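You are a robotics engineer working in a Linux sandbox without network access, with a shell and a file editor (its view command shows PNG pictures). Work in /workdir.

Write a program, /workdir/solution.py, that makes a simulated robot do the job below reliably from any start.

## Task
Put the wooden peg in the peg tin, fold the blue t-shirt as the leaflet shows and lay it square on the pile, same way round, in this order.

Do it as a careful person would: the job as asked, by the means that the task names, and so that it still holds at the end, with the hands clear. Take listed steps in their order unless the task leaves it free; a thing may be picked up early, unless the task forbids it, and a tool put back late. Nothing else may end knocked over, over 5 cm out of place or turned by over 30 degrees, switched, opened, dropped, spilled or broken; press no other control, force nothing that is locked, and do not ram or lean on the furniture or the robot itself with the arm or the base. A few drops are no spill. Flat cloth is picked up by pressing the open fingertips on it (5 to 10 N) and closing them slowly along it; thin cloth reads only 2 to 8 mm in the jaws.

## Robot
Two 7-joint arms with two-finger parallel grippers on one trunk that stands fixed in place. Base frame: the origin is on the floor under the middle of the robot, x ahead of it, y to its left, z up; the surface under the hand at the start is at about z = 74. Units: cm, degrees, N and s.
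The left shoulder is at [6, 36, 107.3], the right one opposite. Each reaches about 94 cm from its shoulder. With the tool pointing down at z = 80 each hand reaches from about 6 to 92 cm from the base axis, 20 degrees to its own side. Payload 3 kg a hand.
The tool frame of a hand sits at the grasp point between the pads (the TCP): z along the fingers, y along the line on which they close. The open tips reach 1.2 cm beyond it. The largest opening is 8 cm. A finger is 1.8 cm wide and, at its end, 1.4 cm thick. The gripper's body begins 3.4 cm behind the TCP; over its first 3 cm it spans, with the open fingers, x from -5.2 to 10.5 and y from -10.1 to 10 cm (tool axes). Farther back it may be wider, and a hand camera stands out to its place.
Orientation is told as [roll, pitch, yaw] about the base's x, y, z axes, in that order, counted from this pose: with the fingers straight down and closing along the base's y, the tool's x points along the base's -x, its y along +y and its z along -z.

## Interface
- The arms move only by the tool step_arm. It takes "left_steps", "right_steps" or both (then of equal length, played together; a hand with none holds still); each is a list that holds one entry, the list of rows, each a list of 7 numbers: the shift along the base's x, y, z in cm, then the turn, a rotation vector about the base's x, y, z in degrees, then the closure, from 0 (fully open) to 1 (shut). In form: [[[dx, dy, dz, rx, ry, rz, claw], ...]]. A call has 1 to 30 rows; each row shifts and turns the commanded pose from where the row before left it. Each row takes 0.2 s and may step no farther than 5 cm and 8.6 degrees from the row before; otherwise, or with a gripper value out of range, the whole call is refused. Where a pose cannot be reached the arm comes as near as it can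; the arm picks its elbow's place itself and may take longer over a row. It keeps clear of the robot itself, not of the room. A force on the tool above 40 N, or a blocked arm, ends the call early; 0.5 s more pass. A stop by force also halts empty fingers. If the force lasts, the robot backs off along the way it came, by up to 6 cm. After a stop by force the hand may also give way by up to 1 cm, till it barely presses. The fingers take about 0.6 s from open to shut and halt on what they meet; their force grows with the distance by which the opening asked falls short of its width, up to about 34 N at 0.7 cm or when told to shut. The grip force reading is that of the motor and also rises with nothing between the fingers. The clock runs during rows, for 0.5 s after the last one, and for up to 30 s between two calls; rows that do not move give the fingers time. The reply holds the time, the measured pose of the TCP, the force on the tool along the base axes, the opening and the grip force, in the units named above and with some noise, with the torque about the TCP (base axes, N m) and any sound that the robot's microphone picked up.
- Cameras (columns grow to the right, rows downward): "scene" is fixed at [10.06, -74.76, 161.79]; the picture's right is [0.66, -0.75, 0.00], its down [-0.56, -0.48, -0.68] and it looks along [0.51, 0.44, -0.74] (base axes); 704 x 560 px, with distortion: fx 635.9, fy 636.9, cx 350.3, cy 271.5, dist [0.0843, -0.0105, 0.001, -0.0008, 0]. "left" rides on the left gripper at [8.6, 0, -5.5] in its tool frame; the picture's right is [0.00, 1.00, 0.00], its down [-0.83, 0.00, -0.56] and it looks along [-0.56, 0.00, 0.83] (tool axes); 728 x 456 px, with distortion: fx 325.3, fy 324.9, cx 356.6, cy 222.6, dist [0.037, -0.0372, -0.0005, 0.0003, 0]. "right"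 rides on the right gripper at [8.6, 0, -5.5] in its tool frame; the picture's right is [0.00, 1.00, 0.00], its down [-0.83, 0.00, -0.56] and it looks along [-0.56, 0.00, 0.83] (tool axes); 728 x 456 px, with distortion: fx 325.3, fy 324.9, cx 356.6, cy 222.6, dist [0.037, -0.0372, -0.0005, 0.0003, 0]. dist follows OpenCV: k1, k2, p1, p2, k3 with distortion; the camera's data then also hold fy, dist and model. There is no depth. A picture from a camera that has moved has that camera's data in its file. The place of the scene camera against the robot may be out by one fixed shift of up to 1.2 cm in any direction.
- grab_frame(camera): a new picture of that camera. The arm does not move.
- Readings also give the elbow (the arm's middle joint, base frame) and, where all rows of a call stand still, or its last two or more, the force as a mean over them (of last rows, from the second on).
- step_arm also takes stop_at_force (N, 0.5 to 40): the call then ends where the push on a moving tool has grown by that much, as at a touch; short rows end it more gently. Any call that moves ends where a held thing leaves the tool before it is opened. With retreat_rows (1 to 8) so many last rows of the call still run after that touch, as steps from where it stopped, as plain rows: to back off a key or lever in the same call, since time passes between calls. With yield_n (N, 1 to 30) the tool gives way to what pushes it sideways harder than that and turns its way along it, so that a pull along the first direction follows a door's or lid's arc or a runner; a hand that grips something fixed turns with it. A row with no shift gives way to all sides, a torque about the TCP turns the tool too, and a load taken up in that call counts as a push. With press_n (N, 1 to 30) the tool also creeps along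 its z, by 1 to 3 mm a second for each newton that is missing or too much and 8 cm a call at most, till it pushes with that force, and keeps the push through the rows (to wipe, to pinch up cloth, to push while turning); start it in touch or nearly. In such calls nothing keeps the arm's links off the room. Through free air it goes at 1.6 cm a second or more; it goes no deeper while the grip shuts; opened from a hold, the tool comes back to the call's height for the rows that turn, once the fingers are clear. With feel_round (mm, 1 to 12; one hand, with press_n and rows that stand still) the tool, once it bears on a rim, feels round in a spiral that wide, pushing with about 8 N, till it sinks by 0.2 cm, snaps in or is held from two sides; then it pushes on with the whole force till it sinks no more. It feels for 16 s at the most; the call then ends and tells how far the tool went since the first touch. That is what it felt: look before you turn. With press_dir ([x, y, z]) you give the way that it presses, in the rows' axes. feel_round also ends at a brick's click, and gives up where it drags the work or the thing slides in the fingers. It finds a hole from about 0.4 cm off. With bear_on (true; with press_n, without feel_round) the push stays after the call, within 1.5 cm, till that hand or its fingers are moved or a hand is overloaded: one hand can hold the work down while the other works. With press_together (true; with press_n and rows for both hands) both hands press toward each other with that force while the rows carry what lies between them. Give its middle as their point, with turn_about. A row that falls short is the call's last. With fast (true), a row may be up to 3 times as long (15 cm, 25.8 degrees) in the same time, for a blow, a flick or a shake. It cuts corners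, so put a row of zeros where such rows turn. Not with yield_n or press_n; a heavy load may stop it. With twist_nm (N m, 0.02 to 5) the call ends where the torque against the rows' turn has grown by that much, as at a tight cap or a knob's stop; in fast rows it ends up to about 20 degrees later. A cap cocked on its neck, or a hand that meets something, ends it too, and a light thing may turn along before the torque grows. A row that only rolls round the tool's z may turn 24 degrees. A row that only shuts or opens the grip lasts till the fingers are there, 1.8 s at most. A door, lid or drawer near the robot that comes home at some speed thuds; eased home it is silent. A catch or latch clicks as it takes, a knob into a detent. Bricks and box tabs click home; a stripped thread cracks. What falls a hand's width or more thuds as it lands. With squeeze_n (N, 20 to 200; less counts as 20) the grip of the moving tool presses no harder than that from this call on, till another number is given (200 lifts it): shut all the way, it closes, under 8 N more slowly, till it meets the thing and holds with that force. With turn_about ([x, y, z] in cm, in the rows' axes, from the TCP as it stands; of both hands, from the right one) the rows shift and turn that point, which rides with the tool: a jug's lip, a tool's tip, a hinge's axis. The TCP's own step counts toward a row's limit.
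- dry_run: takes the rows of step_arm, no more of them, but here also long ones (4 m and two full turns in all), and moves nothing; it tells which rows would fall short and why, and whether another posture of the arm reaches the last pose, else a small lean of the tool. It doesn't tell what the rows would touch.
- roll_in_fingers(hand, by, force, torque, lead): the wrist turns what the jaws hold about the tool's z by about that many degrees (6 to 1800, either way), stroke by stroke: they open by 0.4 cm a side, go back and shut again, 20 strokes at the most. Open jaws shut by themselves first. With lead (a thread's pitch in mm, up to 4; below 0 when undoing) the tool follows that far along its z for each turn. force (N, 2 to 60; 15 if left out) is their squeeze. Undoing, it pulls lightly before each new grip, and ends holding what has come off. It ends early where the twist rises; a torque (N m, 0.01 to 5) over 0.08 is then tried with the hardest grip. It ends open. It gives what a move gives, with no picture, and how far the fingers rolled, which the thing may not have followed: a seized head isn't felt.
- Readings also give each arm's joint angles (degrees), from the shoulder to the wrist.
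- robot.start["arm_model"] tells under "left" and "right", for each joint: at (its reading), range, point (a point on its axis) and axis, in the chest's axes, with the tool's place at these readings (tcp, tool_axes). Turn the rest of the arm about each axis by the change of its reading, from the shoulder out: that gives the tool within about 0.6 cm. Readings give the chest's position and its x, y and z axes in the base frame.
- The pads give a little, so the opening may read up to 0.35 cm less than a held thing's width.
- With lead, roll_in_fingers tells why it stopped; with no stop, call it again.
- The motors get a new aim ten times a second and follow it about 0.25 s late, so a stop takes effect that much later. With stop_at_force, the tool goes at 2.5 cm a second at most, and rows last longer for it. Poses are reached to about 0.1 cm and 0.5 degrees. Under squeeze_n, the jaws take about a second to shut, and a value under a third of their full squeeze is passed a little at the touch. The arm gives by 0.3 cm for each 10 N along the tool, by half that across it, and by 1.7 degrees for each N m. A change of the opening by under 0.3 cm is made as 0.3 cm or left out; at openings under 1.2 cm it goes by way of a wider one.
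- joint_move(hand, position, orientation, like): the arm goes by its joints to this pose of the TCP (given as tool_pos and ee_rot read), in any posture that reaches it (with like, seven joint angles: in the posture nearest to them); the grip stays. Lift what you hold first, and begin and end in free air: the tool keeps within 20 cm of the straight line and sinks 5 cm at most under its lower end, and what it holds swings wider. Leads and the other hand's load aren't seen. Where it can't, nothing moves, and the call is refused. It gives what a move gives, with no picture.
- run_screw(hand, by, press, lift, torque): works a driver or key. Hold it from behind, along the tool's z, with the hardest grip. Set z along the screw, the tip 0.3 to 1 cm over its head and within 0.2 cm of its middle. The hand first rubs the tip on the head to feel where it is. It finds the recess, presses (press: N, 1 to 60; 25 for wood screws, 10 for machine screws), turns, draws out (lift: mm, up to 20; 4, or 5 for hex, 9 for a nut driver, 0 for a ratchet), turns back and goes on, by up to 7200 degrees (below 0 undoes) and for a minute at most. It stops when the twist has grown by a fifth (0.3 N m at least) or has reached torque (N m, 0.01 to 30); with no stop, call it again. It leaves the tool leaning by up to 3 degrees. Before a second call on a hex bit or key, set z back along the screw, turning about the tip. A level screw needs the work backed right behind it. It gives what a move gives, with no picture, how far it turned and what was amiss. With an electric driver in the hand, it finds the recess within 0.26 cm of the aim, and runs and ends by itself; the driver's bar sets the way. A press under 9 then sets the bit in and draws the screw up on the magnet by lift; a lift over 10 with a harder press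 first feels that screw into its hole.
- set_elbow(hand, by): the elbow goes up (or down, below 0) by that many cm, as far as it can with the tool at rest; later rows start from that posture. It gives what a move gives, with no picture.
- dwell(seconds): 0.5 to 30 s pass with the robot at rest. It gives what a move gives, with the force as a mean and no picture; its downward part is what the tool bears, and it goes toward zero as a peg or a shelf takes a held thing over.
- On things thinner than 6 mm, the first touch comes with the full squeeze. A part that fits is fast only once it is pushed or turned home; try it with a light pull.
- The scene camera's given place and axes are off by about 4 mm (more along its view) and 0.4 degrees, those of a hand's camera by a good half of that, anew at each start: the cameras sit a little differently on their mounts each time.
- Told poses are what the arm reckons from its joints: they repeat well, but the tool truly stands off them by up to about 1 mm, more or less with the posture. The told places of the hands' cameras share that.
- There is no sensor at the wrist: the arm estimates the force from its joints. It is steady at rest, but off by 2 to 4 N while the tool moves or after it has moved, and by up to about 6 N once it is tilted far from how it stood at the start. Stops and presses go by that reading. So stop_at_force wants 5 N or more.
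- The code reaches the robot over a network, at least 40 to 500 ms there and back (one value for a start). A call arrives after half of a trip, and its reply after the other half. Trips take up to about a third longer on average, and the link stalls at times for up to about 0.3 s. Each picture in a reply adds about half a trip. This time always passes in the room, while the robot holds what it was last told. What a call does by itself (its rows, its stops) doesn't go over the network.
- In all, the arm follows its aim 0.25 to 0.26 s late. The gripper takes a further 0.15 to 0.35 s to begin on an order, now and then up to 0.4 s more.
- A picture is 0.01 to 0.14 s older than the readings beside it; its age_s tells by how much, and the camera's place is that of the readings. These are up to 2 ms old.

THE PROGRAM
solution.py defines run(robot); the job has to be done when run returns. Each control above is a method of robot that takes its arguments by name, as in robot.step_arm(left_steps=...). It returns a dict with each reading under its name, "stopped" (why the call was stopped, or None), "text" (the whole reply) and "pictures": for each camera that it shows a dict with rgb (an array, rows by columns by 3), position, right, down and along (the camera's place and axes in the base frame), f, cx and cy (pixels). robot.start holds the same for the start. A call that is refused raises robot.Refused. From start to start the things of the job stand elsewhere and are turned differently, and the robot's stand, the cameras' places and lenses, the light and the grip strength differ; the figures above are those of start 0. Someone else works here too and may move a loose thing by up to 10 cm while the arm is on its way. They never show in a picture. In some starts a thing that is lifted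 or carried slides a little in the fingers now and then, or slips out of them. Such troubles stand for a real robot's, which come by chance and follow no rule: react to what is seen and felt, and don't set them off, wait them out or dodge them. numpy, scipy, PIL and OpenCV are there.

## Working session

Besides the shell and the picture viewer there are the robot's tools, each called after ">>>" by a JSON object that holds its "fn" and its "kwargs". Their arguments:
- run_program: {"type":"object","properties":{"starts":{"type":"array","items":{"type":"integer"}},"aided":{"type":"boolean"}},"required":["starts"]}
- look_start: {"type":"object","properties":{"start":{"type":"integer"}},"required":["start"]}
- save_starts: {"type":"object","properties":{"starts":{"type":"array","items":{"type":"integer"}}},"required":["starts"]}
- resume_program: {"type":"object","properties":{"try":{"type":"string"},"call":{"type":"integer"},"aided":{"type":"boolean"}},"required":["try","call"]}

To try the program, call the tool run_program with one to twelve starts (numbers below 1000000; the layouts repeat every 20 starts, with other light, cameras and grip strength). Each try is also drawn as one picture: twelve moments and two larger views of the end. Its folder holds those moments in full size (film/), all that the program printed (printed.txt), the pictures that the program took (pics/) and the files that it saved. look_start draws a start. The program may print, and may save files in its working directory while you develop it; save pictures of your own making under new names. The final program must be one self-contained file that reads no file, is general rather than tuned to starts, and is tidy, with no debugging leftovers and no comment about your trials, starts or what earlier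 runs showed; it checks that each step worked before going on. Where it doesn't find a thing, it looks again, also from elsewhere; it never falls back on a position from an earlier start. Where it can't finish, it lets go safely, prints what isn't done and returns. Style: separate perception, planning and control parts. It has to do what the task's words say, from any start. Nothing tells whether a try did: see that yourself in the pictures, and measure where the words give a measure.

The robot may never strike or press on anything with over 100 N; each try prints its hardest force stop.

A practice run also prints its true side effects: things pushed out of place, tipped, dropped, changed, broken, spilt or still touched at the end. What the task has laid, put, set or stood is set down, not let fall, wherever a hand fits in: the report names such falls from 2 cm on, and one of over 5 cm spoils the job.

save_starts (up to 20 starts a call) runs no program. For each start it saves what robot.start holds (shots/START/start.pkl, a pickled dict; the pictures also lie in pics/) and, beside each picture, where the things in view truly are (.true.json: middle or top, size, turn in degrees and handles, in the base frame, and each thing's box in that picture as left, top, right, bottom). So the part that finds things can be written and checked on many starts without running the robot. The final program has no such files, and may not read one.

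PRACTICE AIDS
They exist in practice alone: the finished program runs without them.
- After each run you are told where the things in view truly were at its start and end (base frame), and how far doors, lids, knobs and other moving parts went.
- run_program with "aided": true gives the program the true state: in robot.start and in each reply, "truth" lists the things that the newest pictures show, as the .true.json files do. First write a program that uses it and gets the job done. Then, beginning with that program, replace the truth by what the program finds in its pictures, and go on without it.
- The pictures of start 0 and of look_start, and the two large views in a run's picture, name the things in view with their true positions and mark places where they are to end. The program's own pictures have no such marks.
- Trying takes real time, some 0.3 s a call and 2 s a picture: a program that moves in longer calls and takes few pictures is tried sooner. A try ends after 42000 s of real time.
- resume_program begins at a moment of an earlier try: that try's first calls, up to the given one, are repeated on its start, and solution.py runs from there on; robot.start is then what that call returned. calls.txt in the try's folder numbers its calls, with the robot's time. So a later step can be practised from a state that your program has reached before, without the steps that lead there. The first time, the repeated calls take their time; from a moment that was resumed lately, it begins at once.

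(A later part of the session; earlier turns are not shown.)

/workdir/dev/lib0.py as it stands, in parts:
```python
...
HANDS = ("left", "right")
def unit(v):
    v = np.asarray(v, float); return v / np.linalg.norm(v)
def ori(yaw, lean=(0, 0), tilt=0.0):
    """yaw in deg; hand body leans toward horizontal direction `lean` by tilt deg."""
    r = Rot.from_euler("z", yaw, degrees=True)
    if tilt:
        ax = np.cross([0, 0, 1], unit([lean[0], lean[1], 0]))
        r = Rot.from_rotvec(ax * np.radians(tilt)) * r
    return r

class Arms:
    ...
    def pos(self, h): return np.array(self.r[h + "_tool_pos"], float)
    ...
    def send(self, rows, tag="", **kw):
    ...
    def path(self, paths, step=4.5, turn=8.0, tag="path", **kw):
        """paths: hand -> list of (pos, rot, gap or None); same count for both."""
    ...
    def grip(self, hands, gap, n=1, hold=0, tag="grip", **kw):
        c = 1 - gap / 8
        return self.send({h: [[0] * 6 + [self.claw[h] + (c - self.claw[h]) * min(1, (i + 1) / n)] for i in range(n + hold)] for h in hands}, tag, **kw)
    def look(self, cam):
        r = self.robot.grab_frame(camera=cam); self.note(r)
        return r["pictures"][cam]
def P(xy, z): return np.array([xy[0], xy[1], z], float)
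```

View /workdir/runs/003_start0/film.png

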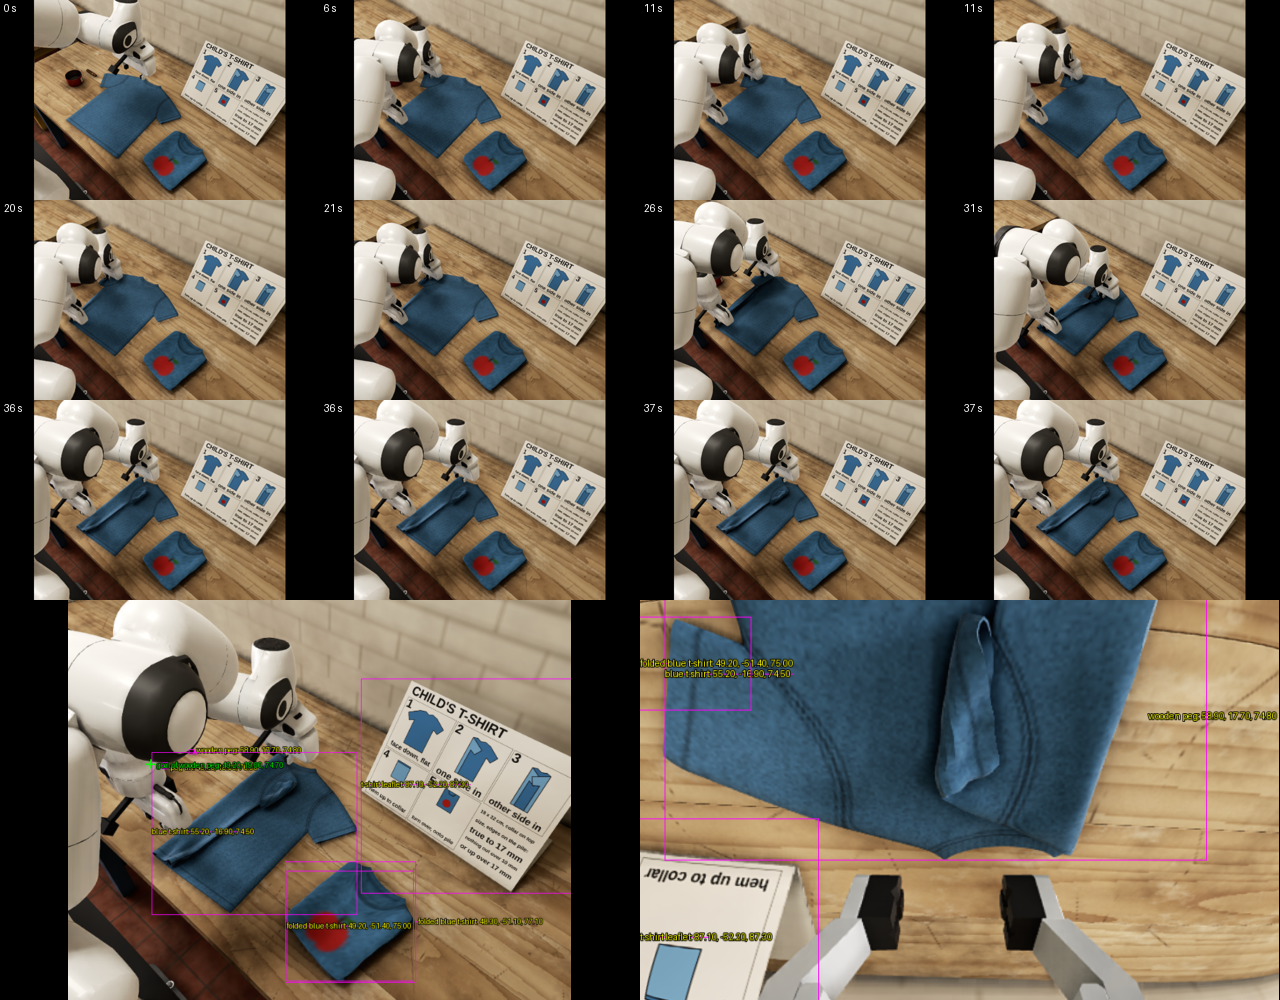

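```bash
cd /workdir; cat > dev/mont.py <<'EOF'
import sys,glob,cv2,numpy as np,os
def mont(files,out,cols=3,w=560):
    h=int(w*0.7); ims=[]
    for f in files:
        im=cv2.imread(f) if isinstance(f,str) else f
        s=min(w/im.shape[1],h/im.shape[0]); im=cv2.resize(im,None,fx=s,fy=s,interpolation=cv2.INTER_AREA)
        c=np.zeros((h,w,3),np.uint8); c[:im.shape[0],:im.shape[1]]=im[:h,:w]
        if isinstance(f,str): cv2.putText(c,f.replace('runs/','').replace('/pics','')[:-4],(3,14),0,0.5,(0,255,255),1)
        ims.append(c)
    while len(ims)%cols: ims.append(np.zeros_like(ims[0]))
    cv2.imwrite(out,np.vstack([np.hstack(ims[i:i+cols]) for i in range(0,len(ims),cols)]))
if __name__=='__main__':
    mont(sys.argv[3:],'tmp/m.png',int(sys.argv[1]),int(sys.argv[2]))
EOF
python3 dev/mont.py 3 600 runs/003_start0/pics/0[12]*.png
```

```text
(no output)
```

View /workdir/tmp/m.png

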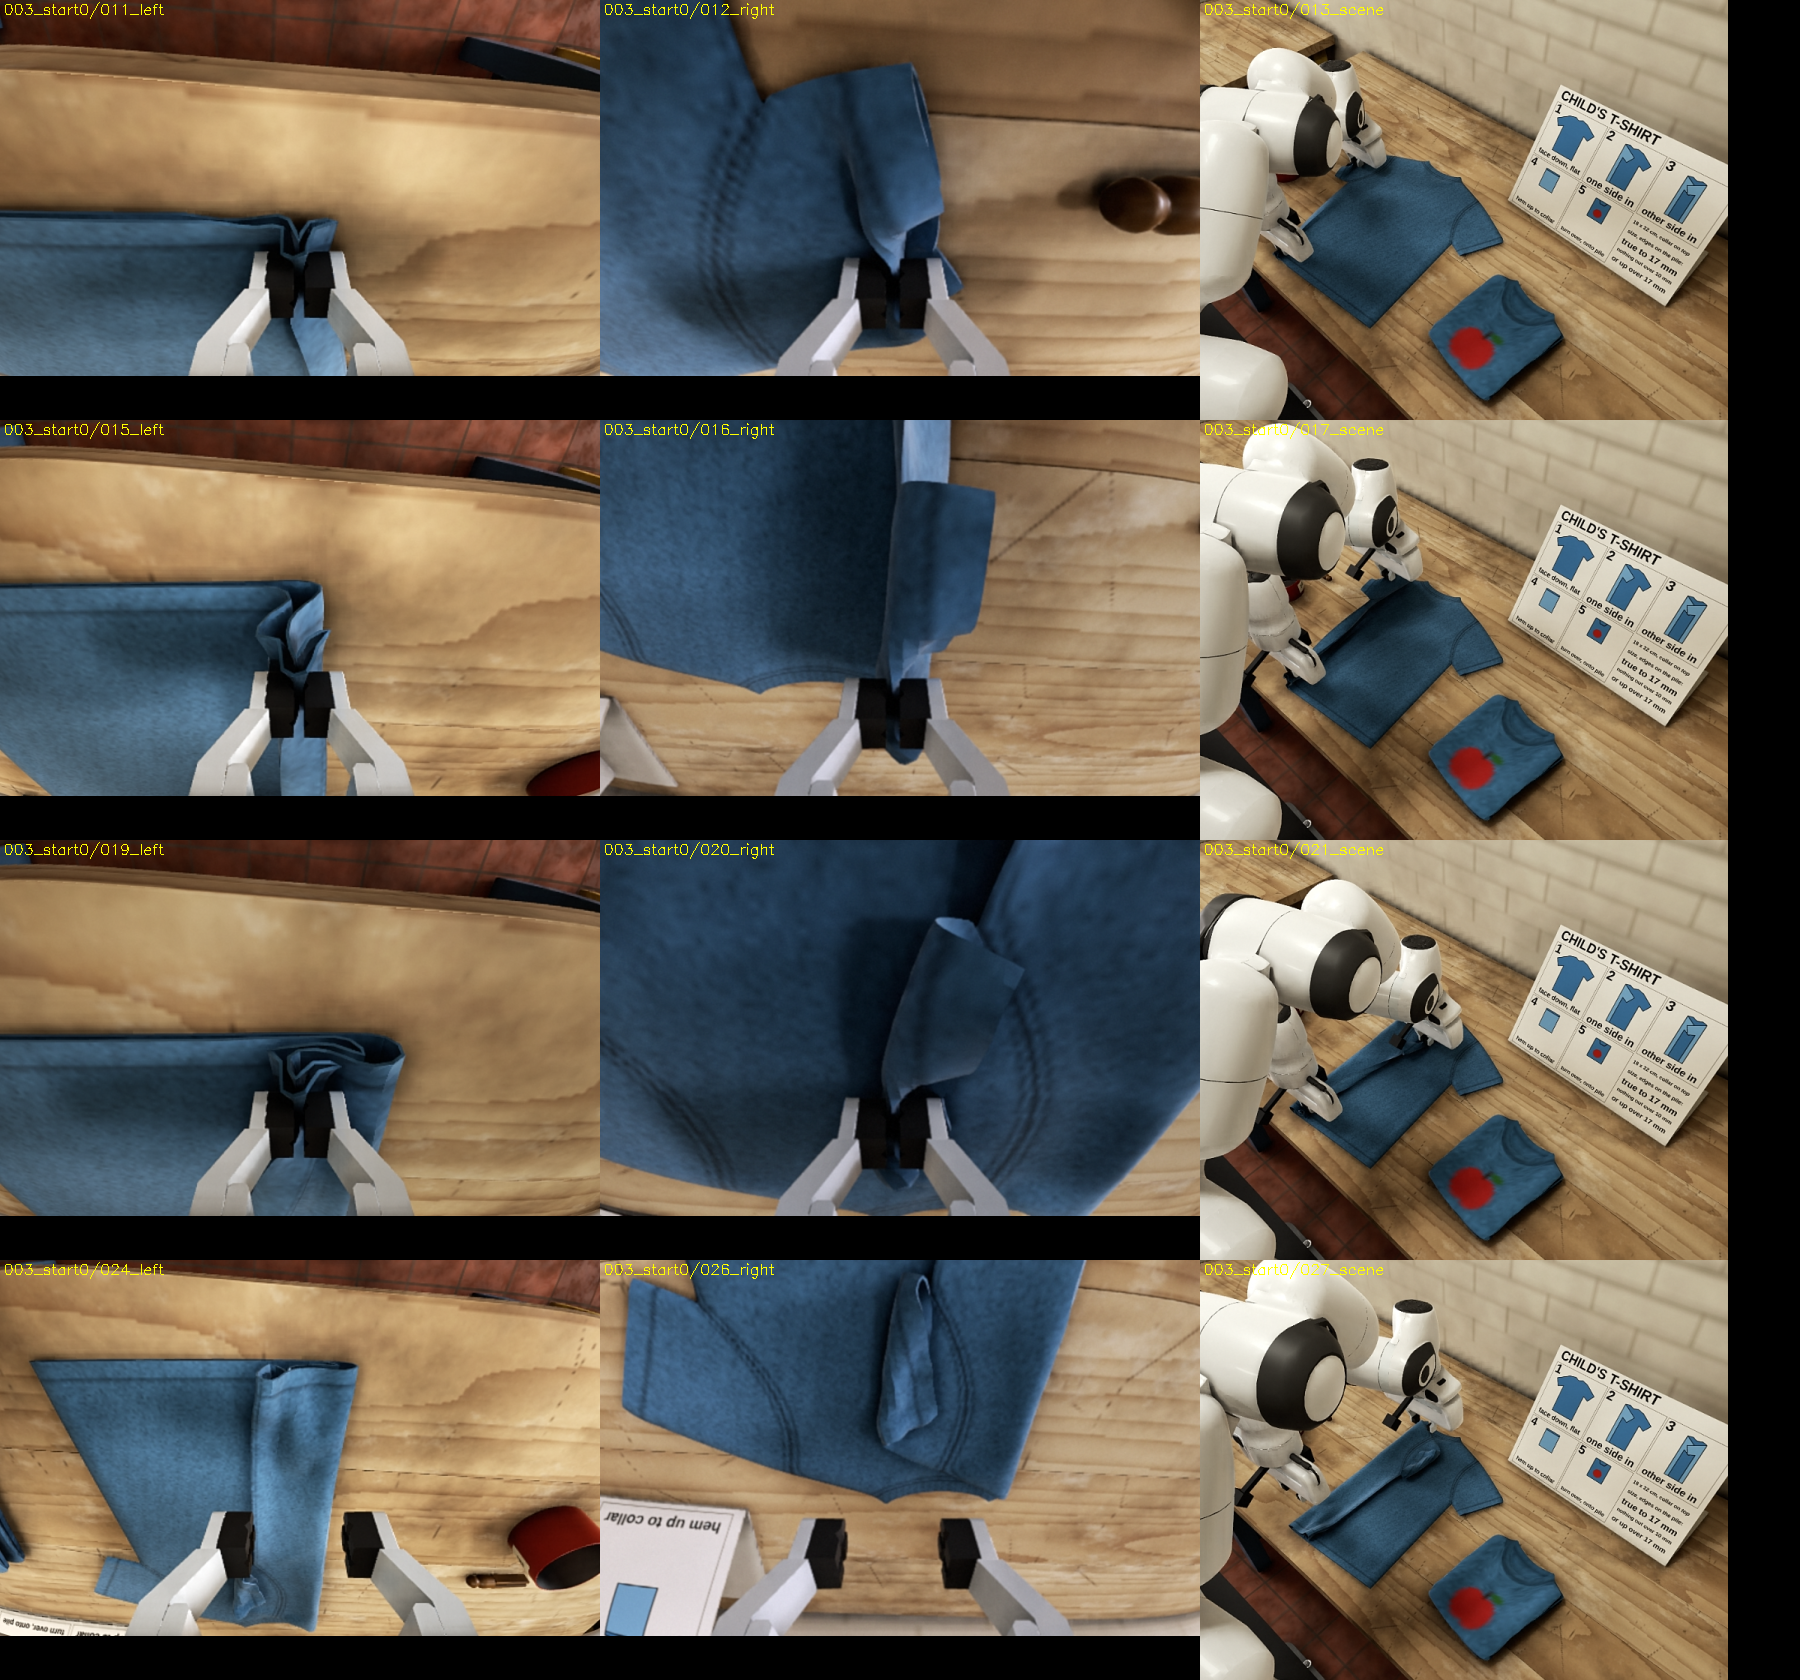

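```bash
cd /workdir; cat > dev/vis.py <<'EOF'
import json,cv2,numpy as np,pickle
def load(png):
    p=json.load(open(png[:-4]+'.json'))
    for k in ('position','right','down','along','dist'): p[k]=np.array(p[k],float)
    p['rgb']=cv2.imread(png)[:,:,::-1].copy(); return p
def project(p,X):
    d=X-p['position']; z=d@p['along']; z=np.maximum(z,1e-3); x=d@p['right']/z; y=d@p['down']/z
    k1,k2,p1,p2,k3=p['dist']; r2=np.minimum(x*x+y*y,2.2); k=1+k1*r2+k2*r2**2+k3*r2**3
    return np.stack([p['f']*(x*k+2*p1*x*y+p2*(r2+2*x*x))+p['cx'],p['fy']*(y*k+p1*(r2+2*y*y)+2*p2*x*y)+p['cy']],-1)
def ortho(p,o,u,ar,br,z,s=10):
    """rows: a decreasing downward; cols: b decreasing rightward"""
    v=np.array([-u[1],u[0]])
    a=ar[1]-np.arange(int((ar[1]-ar[0])*s))/s; b=br[1]-np.arange(int((br[1]-br[0])*s))/s
    xy=np.array(o)+a[:,None,None]*np.array(u)+b[None,:,None]*v
    uv=project(p,np.concatenate([xy,np.full(xy.shape[:2]+(1,),z)],-1)).astype(np.float32)
    return cv2.remap(p['rgb'],uv[...,0],uv[...,1],cv2.INTER_LINEAR)
def grid(im,ar,br,s=10,st=5):
    im=im.copy(); ov=im.copy()
    for a in range(-200,200,st):
        if ar[0]<=a<=ar[1]: y=int((ar[1]-a)*s); cv2.line(ov,(0,y),(im.shape[1],y),(255,255,255),1); 
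        if br[0]<=a<=br[1]: x=int((br[1]-a)*s); cv2.line(ov,(x,0),(x,im.shape[0]),(255,255,255),1)
    im=cv2.addWeighted(im,.75,ov,.25,0)
    for a in range(-200,200,st*2):
        if ar[0]<=a<=ar[1]: cv2.putText(im,str(a),(0,int((ar[1]-a)*s)),0,.4,(255,255,0))
        if br[0]<=a<=br[1]: cv2.putText(im,str(a),(int((br[1]-a)*s),10),0,.4,(255,255,0))
    return im
EOF
cat > tmp/a.py <<'EOF'
import sys; sys.path.insert(0,'dev')
from vis import *
out=[]
for i,cam in ((0,'right'),(1,'scene'),(15,'scene')):
    d=pickle.load(open(f'shots/{i}/start.pkl','rb'))
    s=[t for t in json.load(open(f'shots/{i}/pics/000_scene.true.json'))['things'] if t['name']=='blue t-shirt'][0]
    c=np.array(s['own_corners'])[:,:2]; hem=(c[0]+c[1])/2; u=np.array(s['neck'][:2])-hem; u/=np.linalg.norm(u)
    print((c-hem)@np.array([u,[-u[1],u[0]]]).T)
    im=ortho(d['pictures'][cam],hem,u,(-8,50),(-28,28),74.3)
    f=im.astype(float); m=((f[...,2]-f[...,0])/(f.sum(-1)+20)>0.03).astype(np.uint8)
    cs,_=cv2.findContours(m,cv2.RETR_EXTERNAL,cv2.CHAIN_APPROX_NONE); cc=max(cs,key=cv2.contourArea)
    pp=cv2.approxPolyDP(cc,3,True)[:,0]; print([(round(50-y/10,1),round(28-x/10,1)) for x,y in pp.tolist()])
    out.append(grid(im,(-8,50),(-28,28)))
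cv2.imwrite('tmp/m.png',np.hstack(out)[:,:,::-1])
EOF
python3 tmp/a.py
```

```text
[[ 1.15178637e-02 -1.66433130e+01]
 [-1.15178637e-02  1.66433130e+01]
 [ 3.46943393e+01  2.52870090e+01]
 [ 3.46860464e+01 -2.52413982e+01]]
[(33.2, 26.2), (24.5, 20.9), (25.7, 16.9), (15.5, 16.8), (15.1, 5.0), (13.6, -16.4), (25.6, -16.5), (24.4, -20.4), (33.0, -25.7), (34.5, -24.4), (37.8, -18.8), (43.1, -6.5), (44.2, -5.2), (43.0, -2.7), (42.8, 2.1), (44.2, 5.5), (42.7, 7.7), (38.9, 17.2), (34.6, 24.9)]
[[-3.26557607e-02 -1.66300611e+01]
 [ 3.26557607e-02  1.66300611e+01]
 [ 3.46314343e+01  2.51982888e+01]
 [ 3.46022281e+01 -2.51971390e+01]]
[(33.4, 25.8), (32.3, 25.6), (24.5, 20.6), (25.4, 16.8), (-0.8, 16.6), (-0.7, -16.2), (24.8, -16.4), (25.5, -17.2), (24.3, -20.0), (24.7, -20.9), (32.6, -25.7), (34.0, -24.6), (39.2, -15.3), (43.0, -6.1), (43.9, -5.4), (42.7, -2.3), (42.5, 0.8), (42.9, 3.4), (44.1, 5.3), (42.4, 7.9), (38.2, 18.0)]
[[ 1.15178637e-02 -1.66433130e+01]
 [-1.15178637e-02  1.66433130e+01]
 [ 3.46943393e+01  2.52870090e+01]
 [ 3.46860464e+01 -2.52413982e+01]]
[(33.9, -24.3), (38.8, -16.3), (42.8, -6.5), (44.4, -4.0), (43.3, -1.7), (42.9, 0.8), (43.2, 4.3), (44.3, 6.9), (43.1, 8.6), (39.5, 17.6), (34.5, 26.4), (33.0, 27.4), (25.1, 22.6), (24.7, 21.6), (25.9, 18.8), (25.3, 18.0), (-0.2, 17.8), (-0.2, -15.1), (25.5, -15.2), (26.0, -15.7), (24.8, -19.1), (33.1, -24.4)]
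```

View /workdir/tmp/m.png

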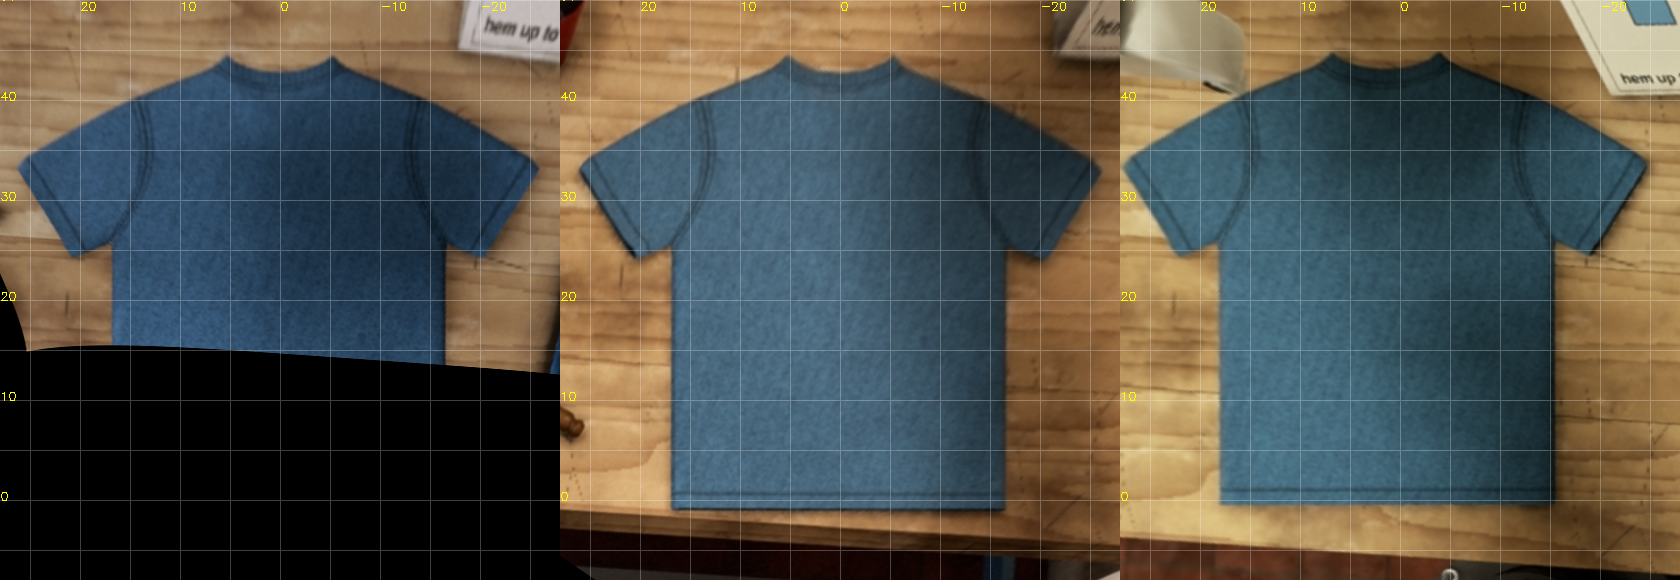

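```bash
cd /workdir; python3 - <<'EOF' >> dev/lib0.py
import pickle
L=[pickle.load(open(f'shots/{i}/start.pkl','rb'))['left_tool_pos'] for i in range(20)]
print("LAYOUTS =",L)
print('''def layout(robot): return int(np.argmin(np.linalg.norm(np.array(LAYOUTS) - robot.start["left_tool_pos"], axis=1)))
def tcp(tip, r): return np.asarray(tip) + r.apply([0, 0, 1.2])''')
EOF
cat > dev/e2.py <<'EOF'
VAR = {0: dict(bite=2.0, w=2.6, t0=5, t1=0, wipe=3, still=1, C=0),
       6: dict(bite=2.0, w=2.6, t0=0, t1=22, wipe=3, still=0, C=0),
       17: dict(bite=1.4, w=2.0, t0=5, t1=22, wipe=0, still=1, C=0),
       18: dict(bite=2.6, w=2.3, t0=0, t1=22, wipe=3, still=1, C=0),
       1: dict(bite=1.4, w=2.5, t0=0, t1=22, wipe=0, still=0, C=1),
       3: dict(bite=2.0, w=4.0, t0=4, t1=0, wipe=0, still=1, C=0)}
def run(robot):
    A = Arms(robot); V = VAR[layout(robot)]; print(V)
    s = A.truth["blue t-shirt"]; c = np.array(s["own_corners"])[:, :2]
    hem = (c[0] + c[1]) / 2; u = unit(np.array(s["neck"][:2]) - hem); v = np.array([-u[1], u[0]])
    ang = np.degrees(np.arctan2(u[1], u[0]))
    S = lambda a, b: hem + a * u + b * v
    D = lambda a, b: a * u + b * v
    edge = {"left": (np.array([2.5, 16.65]), 0.0), "right": (np.array([30.4, 24.1]), 31.0)}
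    start, held, nrm = {}, {}, {}
    yaw0 = {"left": -90 * V["C"], "right": -90 * V["C"]}
    for h, (q, sl) in edge.items():
        n = np.array([-np.sin(np.radians(sl)), np.cos(np.radians(sl))]); nrm[h] = D(*n)
        held[h] = q - n * V["bite"]
        r = ori(ang + sl + yaw0[h], D(*n), V["t0"])
        start[h] = (S(*(held[h] + n * (0.9 if V["C"] else V["w"] / 2))), r)
    A.path({h: [(tcp(P(p, 88), r), r, V["w"]), (tcp(P(p, 76.5), r), r, None), (tcp(P(p, 75.2), r), r, None), (tcp(P(p, 74.7), r), r, None)] for h, (p, r) in start.items()})
    A.grip(HANDS, V["w"], n=5, press_n=7)
    A.look("left"); A.look("right")
    n = int(V["w"] / 0.4)
    A.send({h: [[*(-nrm[h] * V["still"] * (V["w"] - 0.4) / 2 / n), 0, 0, 0, 0, 1 - V["w"] / 8 * (1 - (i + 1) / n)] for i in range(n)] + [[0] * 6 + [1]] * 2 for h in HANDS}, "close", press_n=7)
    A.look("left"); A.look("right")
    f = 9.6
    def arc(h, th):
        a, b = held[h]; R = b - f; k = th / np.pi
        r = ori(ang + yaw0[h] + edge[h][1] * np.cos(th), v, V["t0"] * (1 - k) - V["t1"] * k)
        return tcp(P(S(a, f + R * np.cos(th)), 74.3 + 0.8 * R * np.sin(th) + k * 1.2), r), r, None
    A.path({h: [arc(h, t) for t in np.radians(np.arange(15, 181, 15))] for h in HANDS}, step=3)
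    A.look("left"); A.look("right")
    A.grip(HANDS, 2.5, n=1)
    A.look("left"); A.look("right")
    w = P(-v * V["wipe"], 0)
    A.path({h: [(A.pos(h) + w / 2, None, None), (A.pos(h) + w, None, None), (A.pos(h) + w + [0, 0, 4], None, None), (P(S(4 if h == "left" else 30, 3), 92), ori(ang), 8)] for h in HANDS})
    A.look("left"); A.look("right")
    print(A.truth["blue t-shirt"])
    print((np.array(A.truth["blue t-shirt"]["own_corners"] + [A.truth["blue t-shirt"]["neck"]])[:, :2] - hem) @ np.array([u, v]).T)
EOF
cat dev/lib0.py dev/e2.py > solution.py
```

```text
(no output)
```

>>> {"fn": "run_program", "kwargs": {"starts": [0,6,17,18,1,3], "aided": true}}

```text
start 0: the program ran to its end; ended at 24 s after 16 calls; force stops 0; side effects: none; picture: runs/004_start0/film.png
truly, at the start (base frame, cm): wooden peg middle [58.9, 17.7, 74.8], turned 1.0 degrees; peg tin middle [49.2, 19.0, 76.5], turned 58.0 degrees; blue t-shirt middle [55.1, -14.4, 74.2], its own corners (two of the hem, then the upper outer ends) [[33.2, -32.7, 74.2], [30.8, 0.5, 74.2], [64.8, 11.6, 74.3], [68.4, -38.8, 74.3]], the middle of its top edge [75.3, -13.0, 74.2], 100% lying open; folded blue t-shirt middle [48.3, -51.1, 77.1], turned -99.0 degrees; folded blue t-shirt middle [49.2, -51.4, 75.0], turned -101.0 degrees
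truly, at the end (base frame, cm): wooden peg middle [58.9, 17.7, 74.8], turned 1.0 degrees; peg tin middle [49.2, 19.0, 76.5], turned 58.0 degrees; blue t-shirt middle [55.1, -17.4, 74.4], its own corners (two of the hem, then the upper outer ends) [[33.0, -32.4, 74.2], [31.9, -13.0, 75.8], [66.8, -18.8, 74.7], [68.3, -38.5, 74.2]], the middle of its top edge [75.0, -12.6, 74.2], 79% lying open; folded blue t-shirt middle [48.3, -51.1, 77.1], turned -99.0 degrees; folded blue t-shirt middle [49.2, -51.4, 75.0], turned -101.0 degrees
{'bite': 2.0, 'w': 2.6, 't0': 5, 't1': 0, 'wipe': 3, 'still': 1, 'C': 0}
path       t=3.3 | l [33.32, 0.08, 75.88] [-4.9, 0.1, 4.2] F[-2.0, -0.6, 0.6] gap 2.59 gf 0 | r [60.9, 9.62, 75.92] [-4.9, -0.1, 34.9] F[-1.2, 1.4, -0.1] gap 2.59 gf 0 
grip       t=5.2 | l [33.32, 0.1, 75.46] [-4.6, 0.0, 4.2] F[-2.4, 1.8, 5.4] gap 2.62 gf 0 | r [60.9, 9.57, 75.41] [-4.6, -0.1, 35.0] F[-4.2, 0.6, 6.9] gap 2.59 gf 0 
close      t=8.7 | l [33.39, -0.96, 75.4] [-4.7, -0.1, 4.2] F[-0.5, 1.7, 6.6] gap 0.16 gf 12 | r [61.64, 8.8, 75.4] [-5.0, 0.1, 35.3] F[-0.3, 0.8, 6.8] gap 0.30 gf 4 
path       t=14.4 | l [34.19, -11.4, 76.62] [-0.2, -0.2, 4.2] F[-0.9, -0.3, -0.2] gap 0.16 gf 12 | r [63.49, -17.14, 76.45] [-0.1, 0.2, -27.3] F[0.2, 0.6, 1.3] gap 0.27 gf 4 
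grip       t=17.0 | l [34.17, -11.4, 76.49] [-0.2, -0.2, 4.2] F[-0.7, -0.4, -0.3] gap 2.46 gf 0 | r [63.46, -17.16, 76.44] [-0.2, 0.1, -27.2] F[-0.3, 0.3, 0.7] gap 2.48 gf 0 
path       t=22.5 | l [35.79, -12.87, 92.07] [0.0, 0.2, 4.0] F[0.7, -0.2, -0.1] gap 7.99 gf 0 | r [61.75, -10.94, 92.04] [0.1, -0.1, 4.2] F[-0.6, 1.2, -1.3] gap 7.99 gf 0 
{'name': 'blue t-shirt', 'centre': [55.1, -17.4, 74.4], 'corners': [[31.3, -6.7, 74.8], [33.0, -32.4, 74.2], [68.3, -38.5, 74.2], [74.0, -4.6, 74.8]], 'top_z': 77.0, 'own_corners': [[33.0, -32.4, 74.2], [31.9, -13.0, 75.8], [66.8, -18.8, 74.7], [68.3, -38.5, 74.2]], 'lies_open': 0.79, 'neck': [75.0, -12.6, 74.2]}
[[ -0.16654831 -16.32979674]
 [  0.12162864   3.09922675]
 [ 34.51834632  -5.17820115]
 [ 34.60772495 -24.93502304]
 [ 43.14015835   0.42040202]]

start 6: the program ran to its end; ended at 19 s after 16 calls; force stops 0; side effects: none; picture: runs/004_start6/film.png
truly, at the start (base frame, cm): wooden peg middle [36.1, 10.7, 74.8], turned -107.0 degrees; peg tin middle [53.6, 19.1, 76.5], turned -21.0 degrees; blue t-shirt middle [49.2, -14.4, 74.2], its own corners (two of the hem, then the upper outer ends) [[28.5, -34.0, 74.2], [24.1, -1.0, 74.2], [57.2, 12.1, 74.3], [63.9, -37.9, 74.3]], the middle of its top edge [69.3, -11.7, 74.2], 100% lying open
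truly, at the end (base frame, cm): wooden peg middle [36.1, 10.7, 74.8], turned -107.0 degrees; peg tin middle [53.6, 19.1, 76.5], turned -21.0 degrees; blue t-shirt middle [49.2, -14.4, 74.2], its own corners (two of the hem, then the upper outer ends) [[28.5, -34.0, 74.2], [24.1, -1.0, 74.2], [57.3, 12.1, 74.2], [63.9, -37.9, 74.3]], the middle of its top edge [69.3, -11.7, 74.2], 100% lying open
{'bite': 2.0, 'w': 2.6, 't0': 0, 't1': 22, 'wipe': 3, 'still': 0, 'C': 0}
path       t=3.4 | l [35.62, 5.8, 93.22] [0.0, -0.2, 5.3] F[-0.2, 0.2, -0.9] gap 3.76 gf 0 | r [54.56, 2.25, 92.32] [0.1, 0.0, 30.0] F[-1.3, -0.9, -0.6] gap 3.80 gf 0 
grip       t=5.3 | l [35.65, 5.76, 91.86] [0.0, -0.2, 5.2] F[1.5, 0.4, 0.8] gap 2.57 gf 0 | r [54.5, 2.31, 90.66] [0.1, 0.1, 30.0] F[-1.1, -0.3, -0.1] gap 2.59 gf 0 
close      t=9.1 | l [35.65, 5.77, 89.81] [0.1, -0.2, 5.3] F[0.3, 0.0, 0.5] gap 0.00 gf 30 | r [54.57, 2.29, 86.79] [0.1, 0.1, 30.0] F[0.2, -0.1, 0.4] gap 0.00 gf 30 
path       t=14.9 | l [28.21, -13.07, 76.63] [21.9, 0.2, 7.8] F[-0.5, 0.0, 0.1] gap 0.00 gf 30 | r [57.93, -16.92, 76.64] [19.0, 11.0, -21.3] F[-1.8, -1.4, 0.6] gap 0.00 gf 31 
grip       t=16.3 | l [28.2, -13.05, 76.62] [21.8, 0.2, 7.8] F[-0.5, -0.1, 0.0] gap 2.50 gf 0 | r [57.91, -16.87, 76.65] [19.0, 11.0, -21.2] F[-1.9, -1.6, 0.7] gap 2.50 gf 0 
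path       t=18.6 | l [29.83, -14.03, 91.96] [0.2, 0.0, 7.5] F[-0.2, -0.9, -0.5] gap 7.99 gf 0 | r [55.6, -10.65, 92.01] [0.2, -0.1, 7.4] F[0.3, -0.3, -0.6] gap 7.99 gf 0 
{'name': 'blue t-shirt', 'centre': [49.2, -14.4, 74.2], 'corners': [[24.1, -1.0, 74.2], [28.5, -34.0, 74.2], [63.9, -37.9, 74.3], [57.3, 12.1, 74.2]], 'top_z': 74.8, 'own_corners': [[28.5, -34.0, 74.2], [24.1, -1.0, 74.2], [57.3, 12.1, 74.2], [63.9, -37.9, 74.3]], 'lies_open': 1.0, 'neck': [69.3, -11.7, 74.2]}
[[-2.53518143e-02 -1.66460012e+01]
 [ 2.53518143e-02  1.66460012e+01]
 [ 3.46785162e+01  2.51904845e+01]
 [ 3.45356242e+01 -2.52430319e+01]
 [ 4.33893996e+01 -1.39603553e-16]]

start 17: the program ran to its end; ended at 26 s after 16 calls; force stops 0; side effects: none; picture: runs/004_start17/film.png
truly, at the start (base frame, cm): wooden peg middle [47.3, 23.9, 74.8], turned -23.0 degrees; peg tin middle [58.8, 26.1, 76.5], turned 62.0 degrees; blue t-shirt middle [47.1, -10.4, 74.2], its own corners (two of the hem, then the upper outer ends) [[25.5, -29.1, 74.2], [22.6, 4.1, 74.2], [56.3, 15.7, 74.3], [60.8, -34.6, 74.3]], the middle of its top edge [67.3, -8.6, 74.2], 100% lying open
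truly, at the end (base frame, cm): wooden peg middle [47.3, 23.9, 74.8], turned -23.0 degrees; peg tin middle [58.8, 26.1, 76.5], turned 62.0 degrees; blue t-shirt middle [46.9, -13.5, 74.5], its own corners (two of the hem, then the upper outer ends) [[25.0, -28.4, 74.2], [22.8, -5.7, 74.9], [57.9, -14.0, 76.3], [60.2, -34.4, 74.2]], the middle of its top edge [66.7, -9.2, 74.2], 79% lying open
{'bite': 1.4, 'w': 2.0, 't0': 5, 't1': 22, 'wipe': 0, 'still': 1, 'C': 0}
path       t=4.2 | l [25.07, 4.06, 75.92] [-5.0, 0.1, 5.1] F[1.9, -1.1, 1.5] gap 2.01 gf 0 | r [52.31, 14.01, 75.88] [-5.1, 0.0, 36.1] F[-1.8, 2.8, 0.9] gap 2.01 gf 0 
grip       t=6.3 | l [25.06, 4.06, 75.42] [-4.9, 0.1, 5.1] F[1.5, -0.6, 3.1] gap 2.01 gf 0 | r [52.33, 14.03, 75.44] [-4.8, 0.0, 36.3] F[-5.7, -1.5, 7.2] gap 2.01 gf 0 
close      t=10.2 | l [25.17, 3.14, 75.39] [-5.0, 0.0, 5.1] F[-1.6, 3.5, 16.6] gap 0.14 gf 0 | r [52.84, 13.51, 75.41] [-4.9, -0.3, 36.0] F[-2.8, 2.5, 6.8] gap 0.24 gf 35 
path       t=17.3 | l [26.19, -8.68, 76.47] [21.9, 0.2, 5.4] F[0.8, -1.9, 2.4] gap 0.00 gf 27 | r [55.48, -14.09, 76.19] [18.9, 11.3, -23.7] F[-1.1, 2.5, 0.6] gap 0.24 gf 35 
grip       t=20.4 | l [26.16, -8.66, 76.45] [21.8, 0.1, 5.4] F[-0.1, -1.5, 2.2] gap 2.52 gf 0 | r [55.52, -14.04, 76.36] [18.8, 11.2, -23.7] F[-0.7, 3.6, 4.5] gap 2.52 gf 0 
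path       t=24.4 | l [27.77, -9.22, 91.97] [0.2, 0.0, 4.7] F[-0.5, -0.1, 0.3] gap 7.99 gf 0 | r [53.64, -6.94, 91.76] [0.1, 0.0, 5.0] F[-0.6, 1.2, -1.7] gap 7.96 gf 0 
{'name': 'blue t-shirt', 'centre': [46.9, -13.5, 74.5], 'corners': [[23.2, -1.4, 74.7], [25.0, -28.4, 74.2], [60.2, -34.4, 74.2], [66.3, -2.1, 74.5]], 'top_z': 77.1, 'own_corners': [[25.0, -28.4, 74.2], [22.8, -5.7, 74.9], [57.9, -14.0, 76.3], [60.2, -34.4, 74.2]], 'lies_open': 0.79, 'neck': [66.7, -9.2, 74.2]}
[[ -0.48180236 -15.92106675]
 [ -0.63424742   6.88478251]
 [ 33.57849879  -4.53397384]
 [ 34.0371005  -25.05809829]
 [ 42.77402134  -0.54368999]]

start 18: the program ran to its end; ended at 17 s after 16 calls; force stops 0; side effects: none; picture: runs/004_start18/film.png
truly, at the start (base frame, cm): wooden peg middle [30.7, 26.1, 74.8], turned 29.0 degrees; peg tin middle [52.2, 19.8, 76.5], turned 130.0 degrees; blue t-shirt middle [49.4, -16.1, 74.2], its own corners (two of the hem, then the upper outer ends) [[27.0, -33.7, 74.2], [25.6, -0.4, 74.2], [59.8, 9.6, 74.3], [62.0, -40.8, 74.3]], the middle of its top edge [69.7, -15.2, 74.2], 100% lying open; t-shirt leaflet middle [78.7, -56.1, 87.3], turned -90.0 degrees; folded blue t-shirt middle [42.4, -52.8, 77.1], turned -101.0 degrees; folded blue t-shirt middle [43.4, -53.0, 75.0], turned -104.0 degrees
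truly, at the end (base frame, cm): wooden peg middle [30.7, 26.1, 74.8], turned 29.0 degrees; peg tin middle [52.2, 19.8, 76.5], turned 130.0 degrees; blue t-shirt middle [49.5, -21.0, 74.5], its own corners (two of the hem, then the upper outer ends) [[26.7, -35.1, 74.2], [30.2, -4.2, 74.3], [59.8, -20.5, 77.1], [61.6, -42.9, 74.1]], the middle of its top edge [69.4, -17.5, 74.2], 81% lying open; folded blue t-shirt middle [42.4, -52.8, 77.1], turned -101.0 degrees; folded blue t-shirt middle [43.4, -53.0, 75.0], turned -104.0 degrees
{'bite': 2.6, 'w': 2.3, 't0': 0, 't1': 22, 'wipe': 3, 'still': 1, 'C': 0}
path       t=3.2 | l [28.14, -1.73, 75.92] [0.1, 0.0, 2.4] F[1.4, 0.6, 0.2] gap 2.31 gf 0 | r [56.41, 7.08, 75.85] [0.1, -0.1, 33.5] F[-0.5, 0.4, 1.8] gap 2.31 gf 0 
grip       t=4.9 | l [28.18, -1.8, 75.41] [-0.3, -0.1, 2.4] F[2.6, -1.0, 7.2] gap 2.28 gf 0 | r [56.5, 7.13, 75.49] [0.1, -0.2, 33.5] F[-2.5, 0.1, 7.0] gap 2.31 gf 0 
close      t=7.3 | l [28.28, -2.66, 75.41] [-0.2, -0.1, 2.4] F[-0.7, 2.4, 8.2] gap 0.00 gf 16 | r [56.95, 6.42, 75.48] [-0.1, -0.4, 33.6] F[-1.9, 3.0, 6.6] gap 0.23 gf 4 
path       t=11.8 | l [28.54, -12.3, 76.4] [22.1, 0.0, 2.6] F[-1.4, -0.8, 1.9] gap 0.00 gf 17 | r [58.11, -19.01, 76.37] [19.3, 11.4, -26.7] F[1.0, 0.9, 1.6] gap 0.20 gf 3 
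grip       t=13.8 | l [28.56, -12.21, 76.38] [22.1, 0.1, 2.6] F[0.3, 0.3, 1.7] gap 2.48 gf 0 | r [58.1, -19.01, 76.39] [19.2, 11.4, -26.7] F[1.2, 1.7, 2.3] gap 2.48 gf 0 
path       t=16.7 | l [30.19, -13.93, 91.88] [0.1, -0.3, 2.3] F[1.2, -0.5, -1.7] gap 7.99 gf 0 | r [56.16, -12.88, 91.93] [0.0, 0.1, 2.4] F[0.5, -0.4, 0.8] gap 7.99 gf 0 
{'name': 'blue t-shirt', 'centre': [49.5, -21.0, 74.5], 'corners': [[26.7, -35.1, 74.2], [60.6, -43.6, 74.2], [70.7, -12.1, 74.2], [30.2, -4.2, 74.3]], 'top_z': 77.5, 'own_corners': [[26.7, -35.1, 74.2], [30.2, -4.2, 74.3], [59.8, -20.5, 77.1], [61.6, -42.9, 74.1]], 'lies_open': 0.81, 'neck': [69.4, -17.5, 74.2]}
[[ -0.36907728 -18.05065877]
 [  4.44371809  12.67224801]
 [ 33.32267724  -4.87356967]
 [ 34.16707173 -27.32990503]
 [ 43.04173149  -2.28513683]]

start 1: the program ran to its end; ended at 30 s after 16 calls; force stops 0; side effects: none; picture: runs/004_start1/film.png
truly, at the start (base frame, cm): wooden peg middle [31.2, 8.4, 74.8], turned -30.0 degrees; peg tin middle [68.1, 12.4, 76.5], turned 160.0 degrees; blue t-shirt middle [46.6, -20.0, 74.2], its own corners (two of the hem, then the upper outer ends) [[24.5, -38.0, 74.2], [22.5, -4.8, 74.2], [56.5, 5.9, 74.3], [59.6, -44.4, 74.3]], the middle of its top edge [66.9, -18.7, 74.2], 100% lying open; folded blue t-shirt middle [51.8, -62.7, 77.1], turned -69.0 degrees; folded blue t-shirt middle [52.6, -61.8, 75.0], turned -72.0 degrees; t-shirt leaflet middle [79.9, -60.7, 87.3], turned -88.0 degrees
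truly, at the end (base frame, cm): wooden peg middle [31.2, 8.4, 74.8], turned -30.0 degrees; peg tin middle [68.1, 12.4, 76.5], turned 160.0 degrees; blue t-shirt middle [46.6, -20.0, 74.2], its own corners (two of the hem, then the upper outer ends) [[24.5, -38.0, 74.2], [22.5, -4.8, 74.2], [56.5, 5.9, 74.3], [59.6, -44.5, 74.3]], the middle of its top edge [66.9, -18.7, 74.2], 100% lying open
{'bite': 1.4, 'w': 2.5, 't0': 0, 't1': 22, 'wipe': 0, 'still': 0, 'C': 1}
path       t=4.4 | l [34.39, 1.88, 93.67] [0.2, 0.1, -66.2] F[-0.1, 0.8, -0.7] gap 3.40 gf 0 | r [52.92, -2.7, 91.79] [-0.2, 0.2, -46.1] F[-0.4, 0.5, -0.1] gap 3.40 gf 0 
grip       t=6.8 | l [34.41, 1.88, 92.21] [0.2, 0.1, -66.2] F[3.4, 0.4, 0.1] gap 2.50 gf 0 | r [52.94, -2.72, 90.74] [-0.2, 0.2, -46.1] F[0.0, 0.5, 1.0] gap 2.50 gf 0 
close      t=11.1 | l [34.41, 1.87, 90.72] [0.2, 0.1, -66.2] F[0.6, 1.2, 0.0] gap 0.00 gf 23 | r [52.92, -2.66, 88.95] [-0.1, -0.1, -46.1] F[0.0, 0.9, 0.9] gap 0.00 gf 23 
path       t=18.9 | l [25.74, -17.67, 76.69] [-0.2, 21.9, -86.3] F[0.1, 1.9, 0.4] gap 0.00 gf 23 | r [54.89, -23.63, 76.62] [-11.8, 18.8, -119.7] F[-0.3, 0.6, 1.6] gap 0.00 gf 23 
grip       t=21.8 | l [25.75, -17.67, 76.69] [-0.2, 21.9, -86.2] F[0.4, 1.9, 0.4] gap 2.50 gf 0 | r [54.87, -23.59, 76.62] [-11.8, 18.8, -119.7] F[-0.3, 0.8, 1.4] gap 2.50 gf 0 
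path       t=28.0 | l [27.34, -18.21, 92.07] [0.1, -0.2, 3.2] F[1.0, 0.6, 1.4] gap 8.00 gf 0 | r [53.23, -16.57, 91.97] [-0.2, -0.1, 3.6] F[-0.3, -0.2, -0.9] gap 8.00 gf 0 
{'name': 'blue t-shirt', 'centre': [46.6, -20.0, 74.2], 'corners': [[22.5, -4.8, 74.2], [24.5, -38.0, 74.2], [59.6, -44.5, 74.3], [56.5, 5.9, 74.3]], 'top_z': 74.8, 'own_corners': [[24.5, -38.0, 74.2], [22.5, -4.8, 74.2], [56.5, 5.9, 74.3], [59.6, -44.5, 74.3]], 'lies_open': 1.0, 'neck': [66.9, -18.7, 74.2]}
[[-3.26557607e-02 -1.66300611e+01]
 [ 3.26557607e-02  1.66300611e+01]
 [ 3.46314343e+01  2.51982888e+01]
 [ 3.45960189e+01 -2.52969460e+01]
 [ 4.34839051e+01  2.35754997e-17]]

start 3: the program ran to its end; ended at 22 s after 16 calls; force stops 0; side effects: none; picture: runs/004_start3/film.png
truly, at the start (base frame, cm): wooden peg middle [43.9, 12.0, 74.8], turned 90.0 degrees; peg tin middle [54.6, 20.2, 76.5], turned -119.0 degrees; blue t-shirt middle [48.0, -20.4, 74.2], its own corners (two of the hem, then the upper outer ends) [[25.0, -37.3, 74.2], [24.7, -4.0, 74.2], [59.2, 5.0, 74.3], [59.8, -45.5, 74.3]], the middle of its top edge [68.3, -20.2, 74.2], 100% lying open
truly, at the end (base frame, cm): wooden peg middle [43.9, 12.0, 74.8], turned 90.0 degrees; peg tin middle [54.6, 20.2, 76.5], turned -119.0 degrees; blue t-shirt middle [48.0, -20.4, 74.2], its own corners (two of the hem, then the upper outer ends) [[25.0, -37.3, 74.2], [24.7, -4.0, 74.2], [59.2, 5.0, 74.3], [59.8, -45.5, 74.3]], the middle of its top edge [68.3, -20.2, 74.2], 100% lying open
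{'bite': 2.0, 'w': 4.0, 't0': 4, 't1': 0, 'wipe': 0, 'still': 1, 'C': 0}
path       t=3.0 | l [38.93, 4.29, 95.17] [-2.5, 0.0, 0.6] F[2.2, 1.8, -1.5] gap 5.21 gf 0 | r [55.76, -3.97, 93.46] [-2.8, -0.2, 21.9] F[0.4, -0.5, 0.9] gap 5.14 gf 0 
grip       t=5.0 | l [38.92, 4.26, 93.92] [-2.5, 0.0, 0.6] F[1.6, 0.5, -0.3] gap 3.99 gf 0 | r [55.75, -3.93, 92.51] [-2.8, -0.2, 22.0] F[0.7, -0.6, 0.6] gap 3.95 gf 0 
close      t=8.7 | l [38.9, 2.35, 91.54] [-2.4, 0.1, 0.3] F[1.3, 1.3, 0.6] gap 0.00 gf 34 | r [56.69, -5.58, 89.7] [-2.7, -0.1, 21.9] F[0.3, -0.7, 1.1] gap 0.00 gf 34 
path       t=15.4 | l [27.37, -16.08, 76.64] [0.0, -0.1, 0.7] F[1.0, 1.4, 1.1] gap 0.00 gf 33 | r [56.34, -23.53, 76.75] [-0.2, -0.2, -30.0] F[0.2, -0.5, 0.1] gap 0.00 gf 33 
grip       t=17.4 | l [27.38, -16.06, 76.64] [0.0, -0.1, 0.7] F[1.1, 1.5, 0.9] gap 2.48 gf 0 | r [56.29, -23.54, 76.7] [-0.2, -0.2, -30.0] F[0.0, -0.8, -0.3] gap 2.48 gf 0 
path       t=20.9 | l [28.79, -17.58, 91.98] [-0.1, 0.0, 0.7] F[0.5, 1.1, 0.5] gap 8.01 gf 0 | r [54.9, -17.34, 91.96] [0.2, -0.1, 0.3] F[0.9, -1.5, 0.4] gap 8.01 gf 0 
{'name': 'blue t-shirt', 'centre': [48.0, -20.4, 74.2], 'corners': [[24.7, -4.0, 74.2], [25.0, -37.3, 74.2], [59.8, -45.5, 74.3], [59.2, 5.0, 74.3]], 'top_z': 74.8, 'own_corners': [[25.0, -37.3, 74.2], [24.7, -4.0, 74.2], [59.2, 5.0, 74.3], [59.8, -45.5, 74.3]], 'lies_open': 1.0, 'neck': [68.3, -20.2, 74.2]}
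[[-2.24383824e-02 -1.66506605e+01]
 [ 2.24383824e-02  1.66506605e+01]
 [ 3.46137939e+01  2.52928898e+01]
 [ 3.46907748e+01 -2.52106157e+01]
 [ 4.34523302e+01 -4.43708170e-17]]
```

```bash
cd /workdir; ls runs
```

```text
003_start0
004_start0
004_start1
004_start17
004_start18
004_start3
004_start6
```

```bash
cd /workdir; ls runs/004_start0/pics/*.png | xargs -n1 basename | tr '\n' ' '; f=""; for s in 0 17 18; do f="$f $(ls runs/004_start$s/pics/*left.png | tail -n 5) $(ls runs/004_start$s/pics/*right.png | tail -n 5)"; done; python3 dev/mont.py 5 380 $f; cat runs/004_start6/calls.txt | head -3; ls runs/004_start6
```

```text
000_left.png 000_right.png 000_scene.png 004_left.png 005_right.png 007_left.png 008_right.png 011_left.png 012_right.png 014_left.png 015_right.png 018_left.png 019_right.png 1 3.4 s step_arm
2 5.3 s step_arm
3 5.4 s grab_frame
calls.txt
film
film.png
pics
printed.txt
solution.py
```

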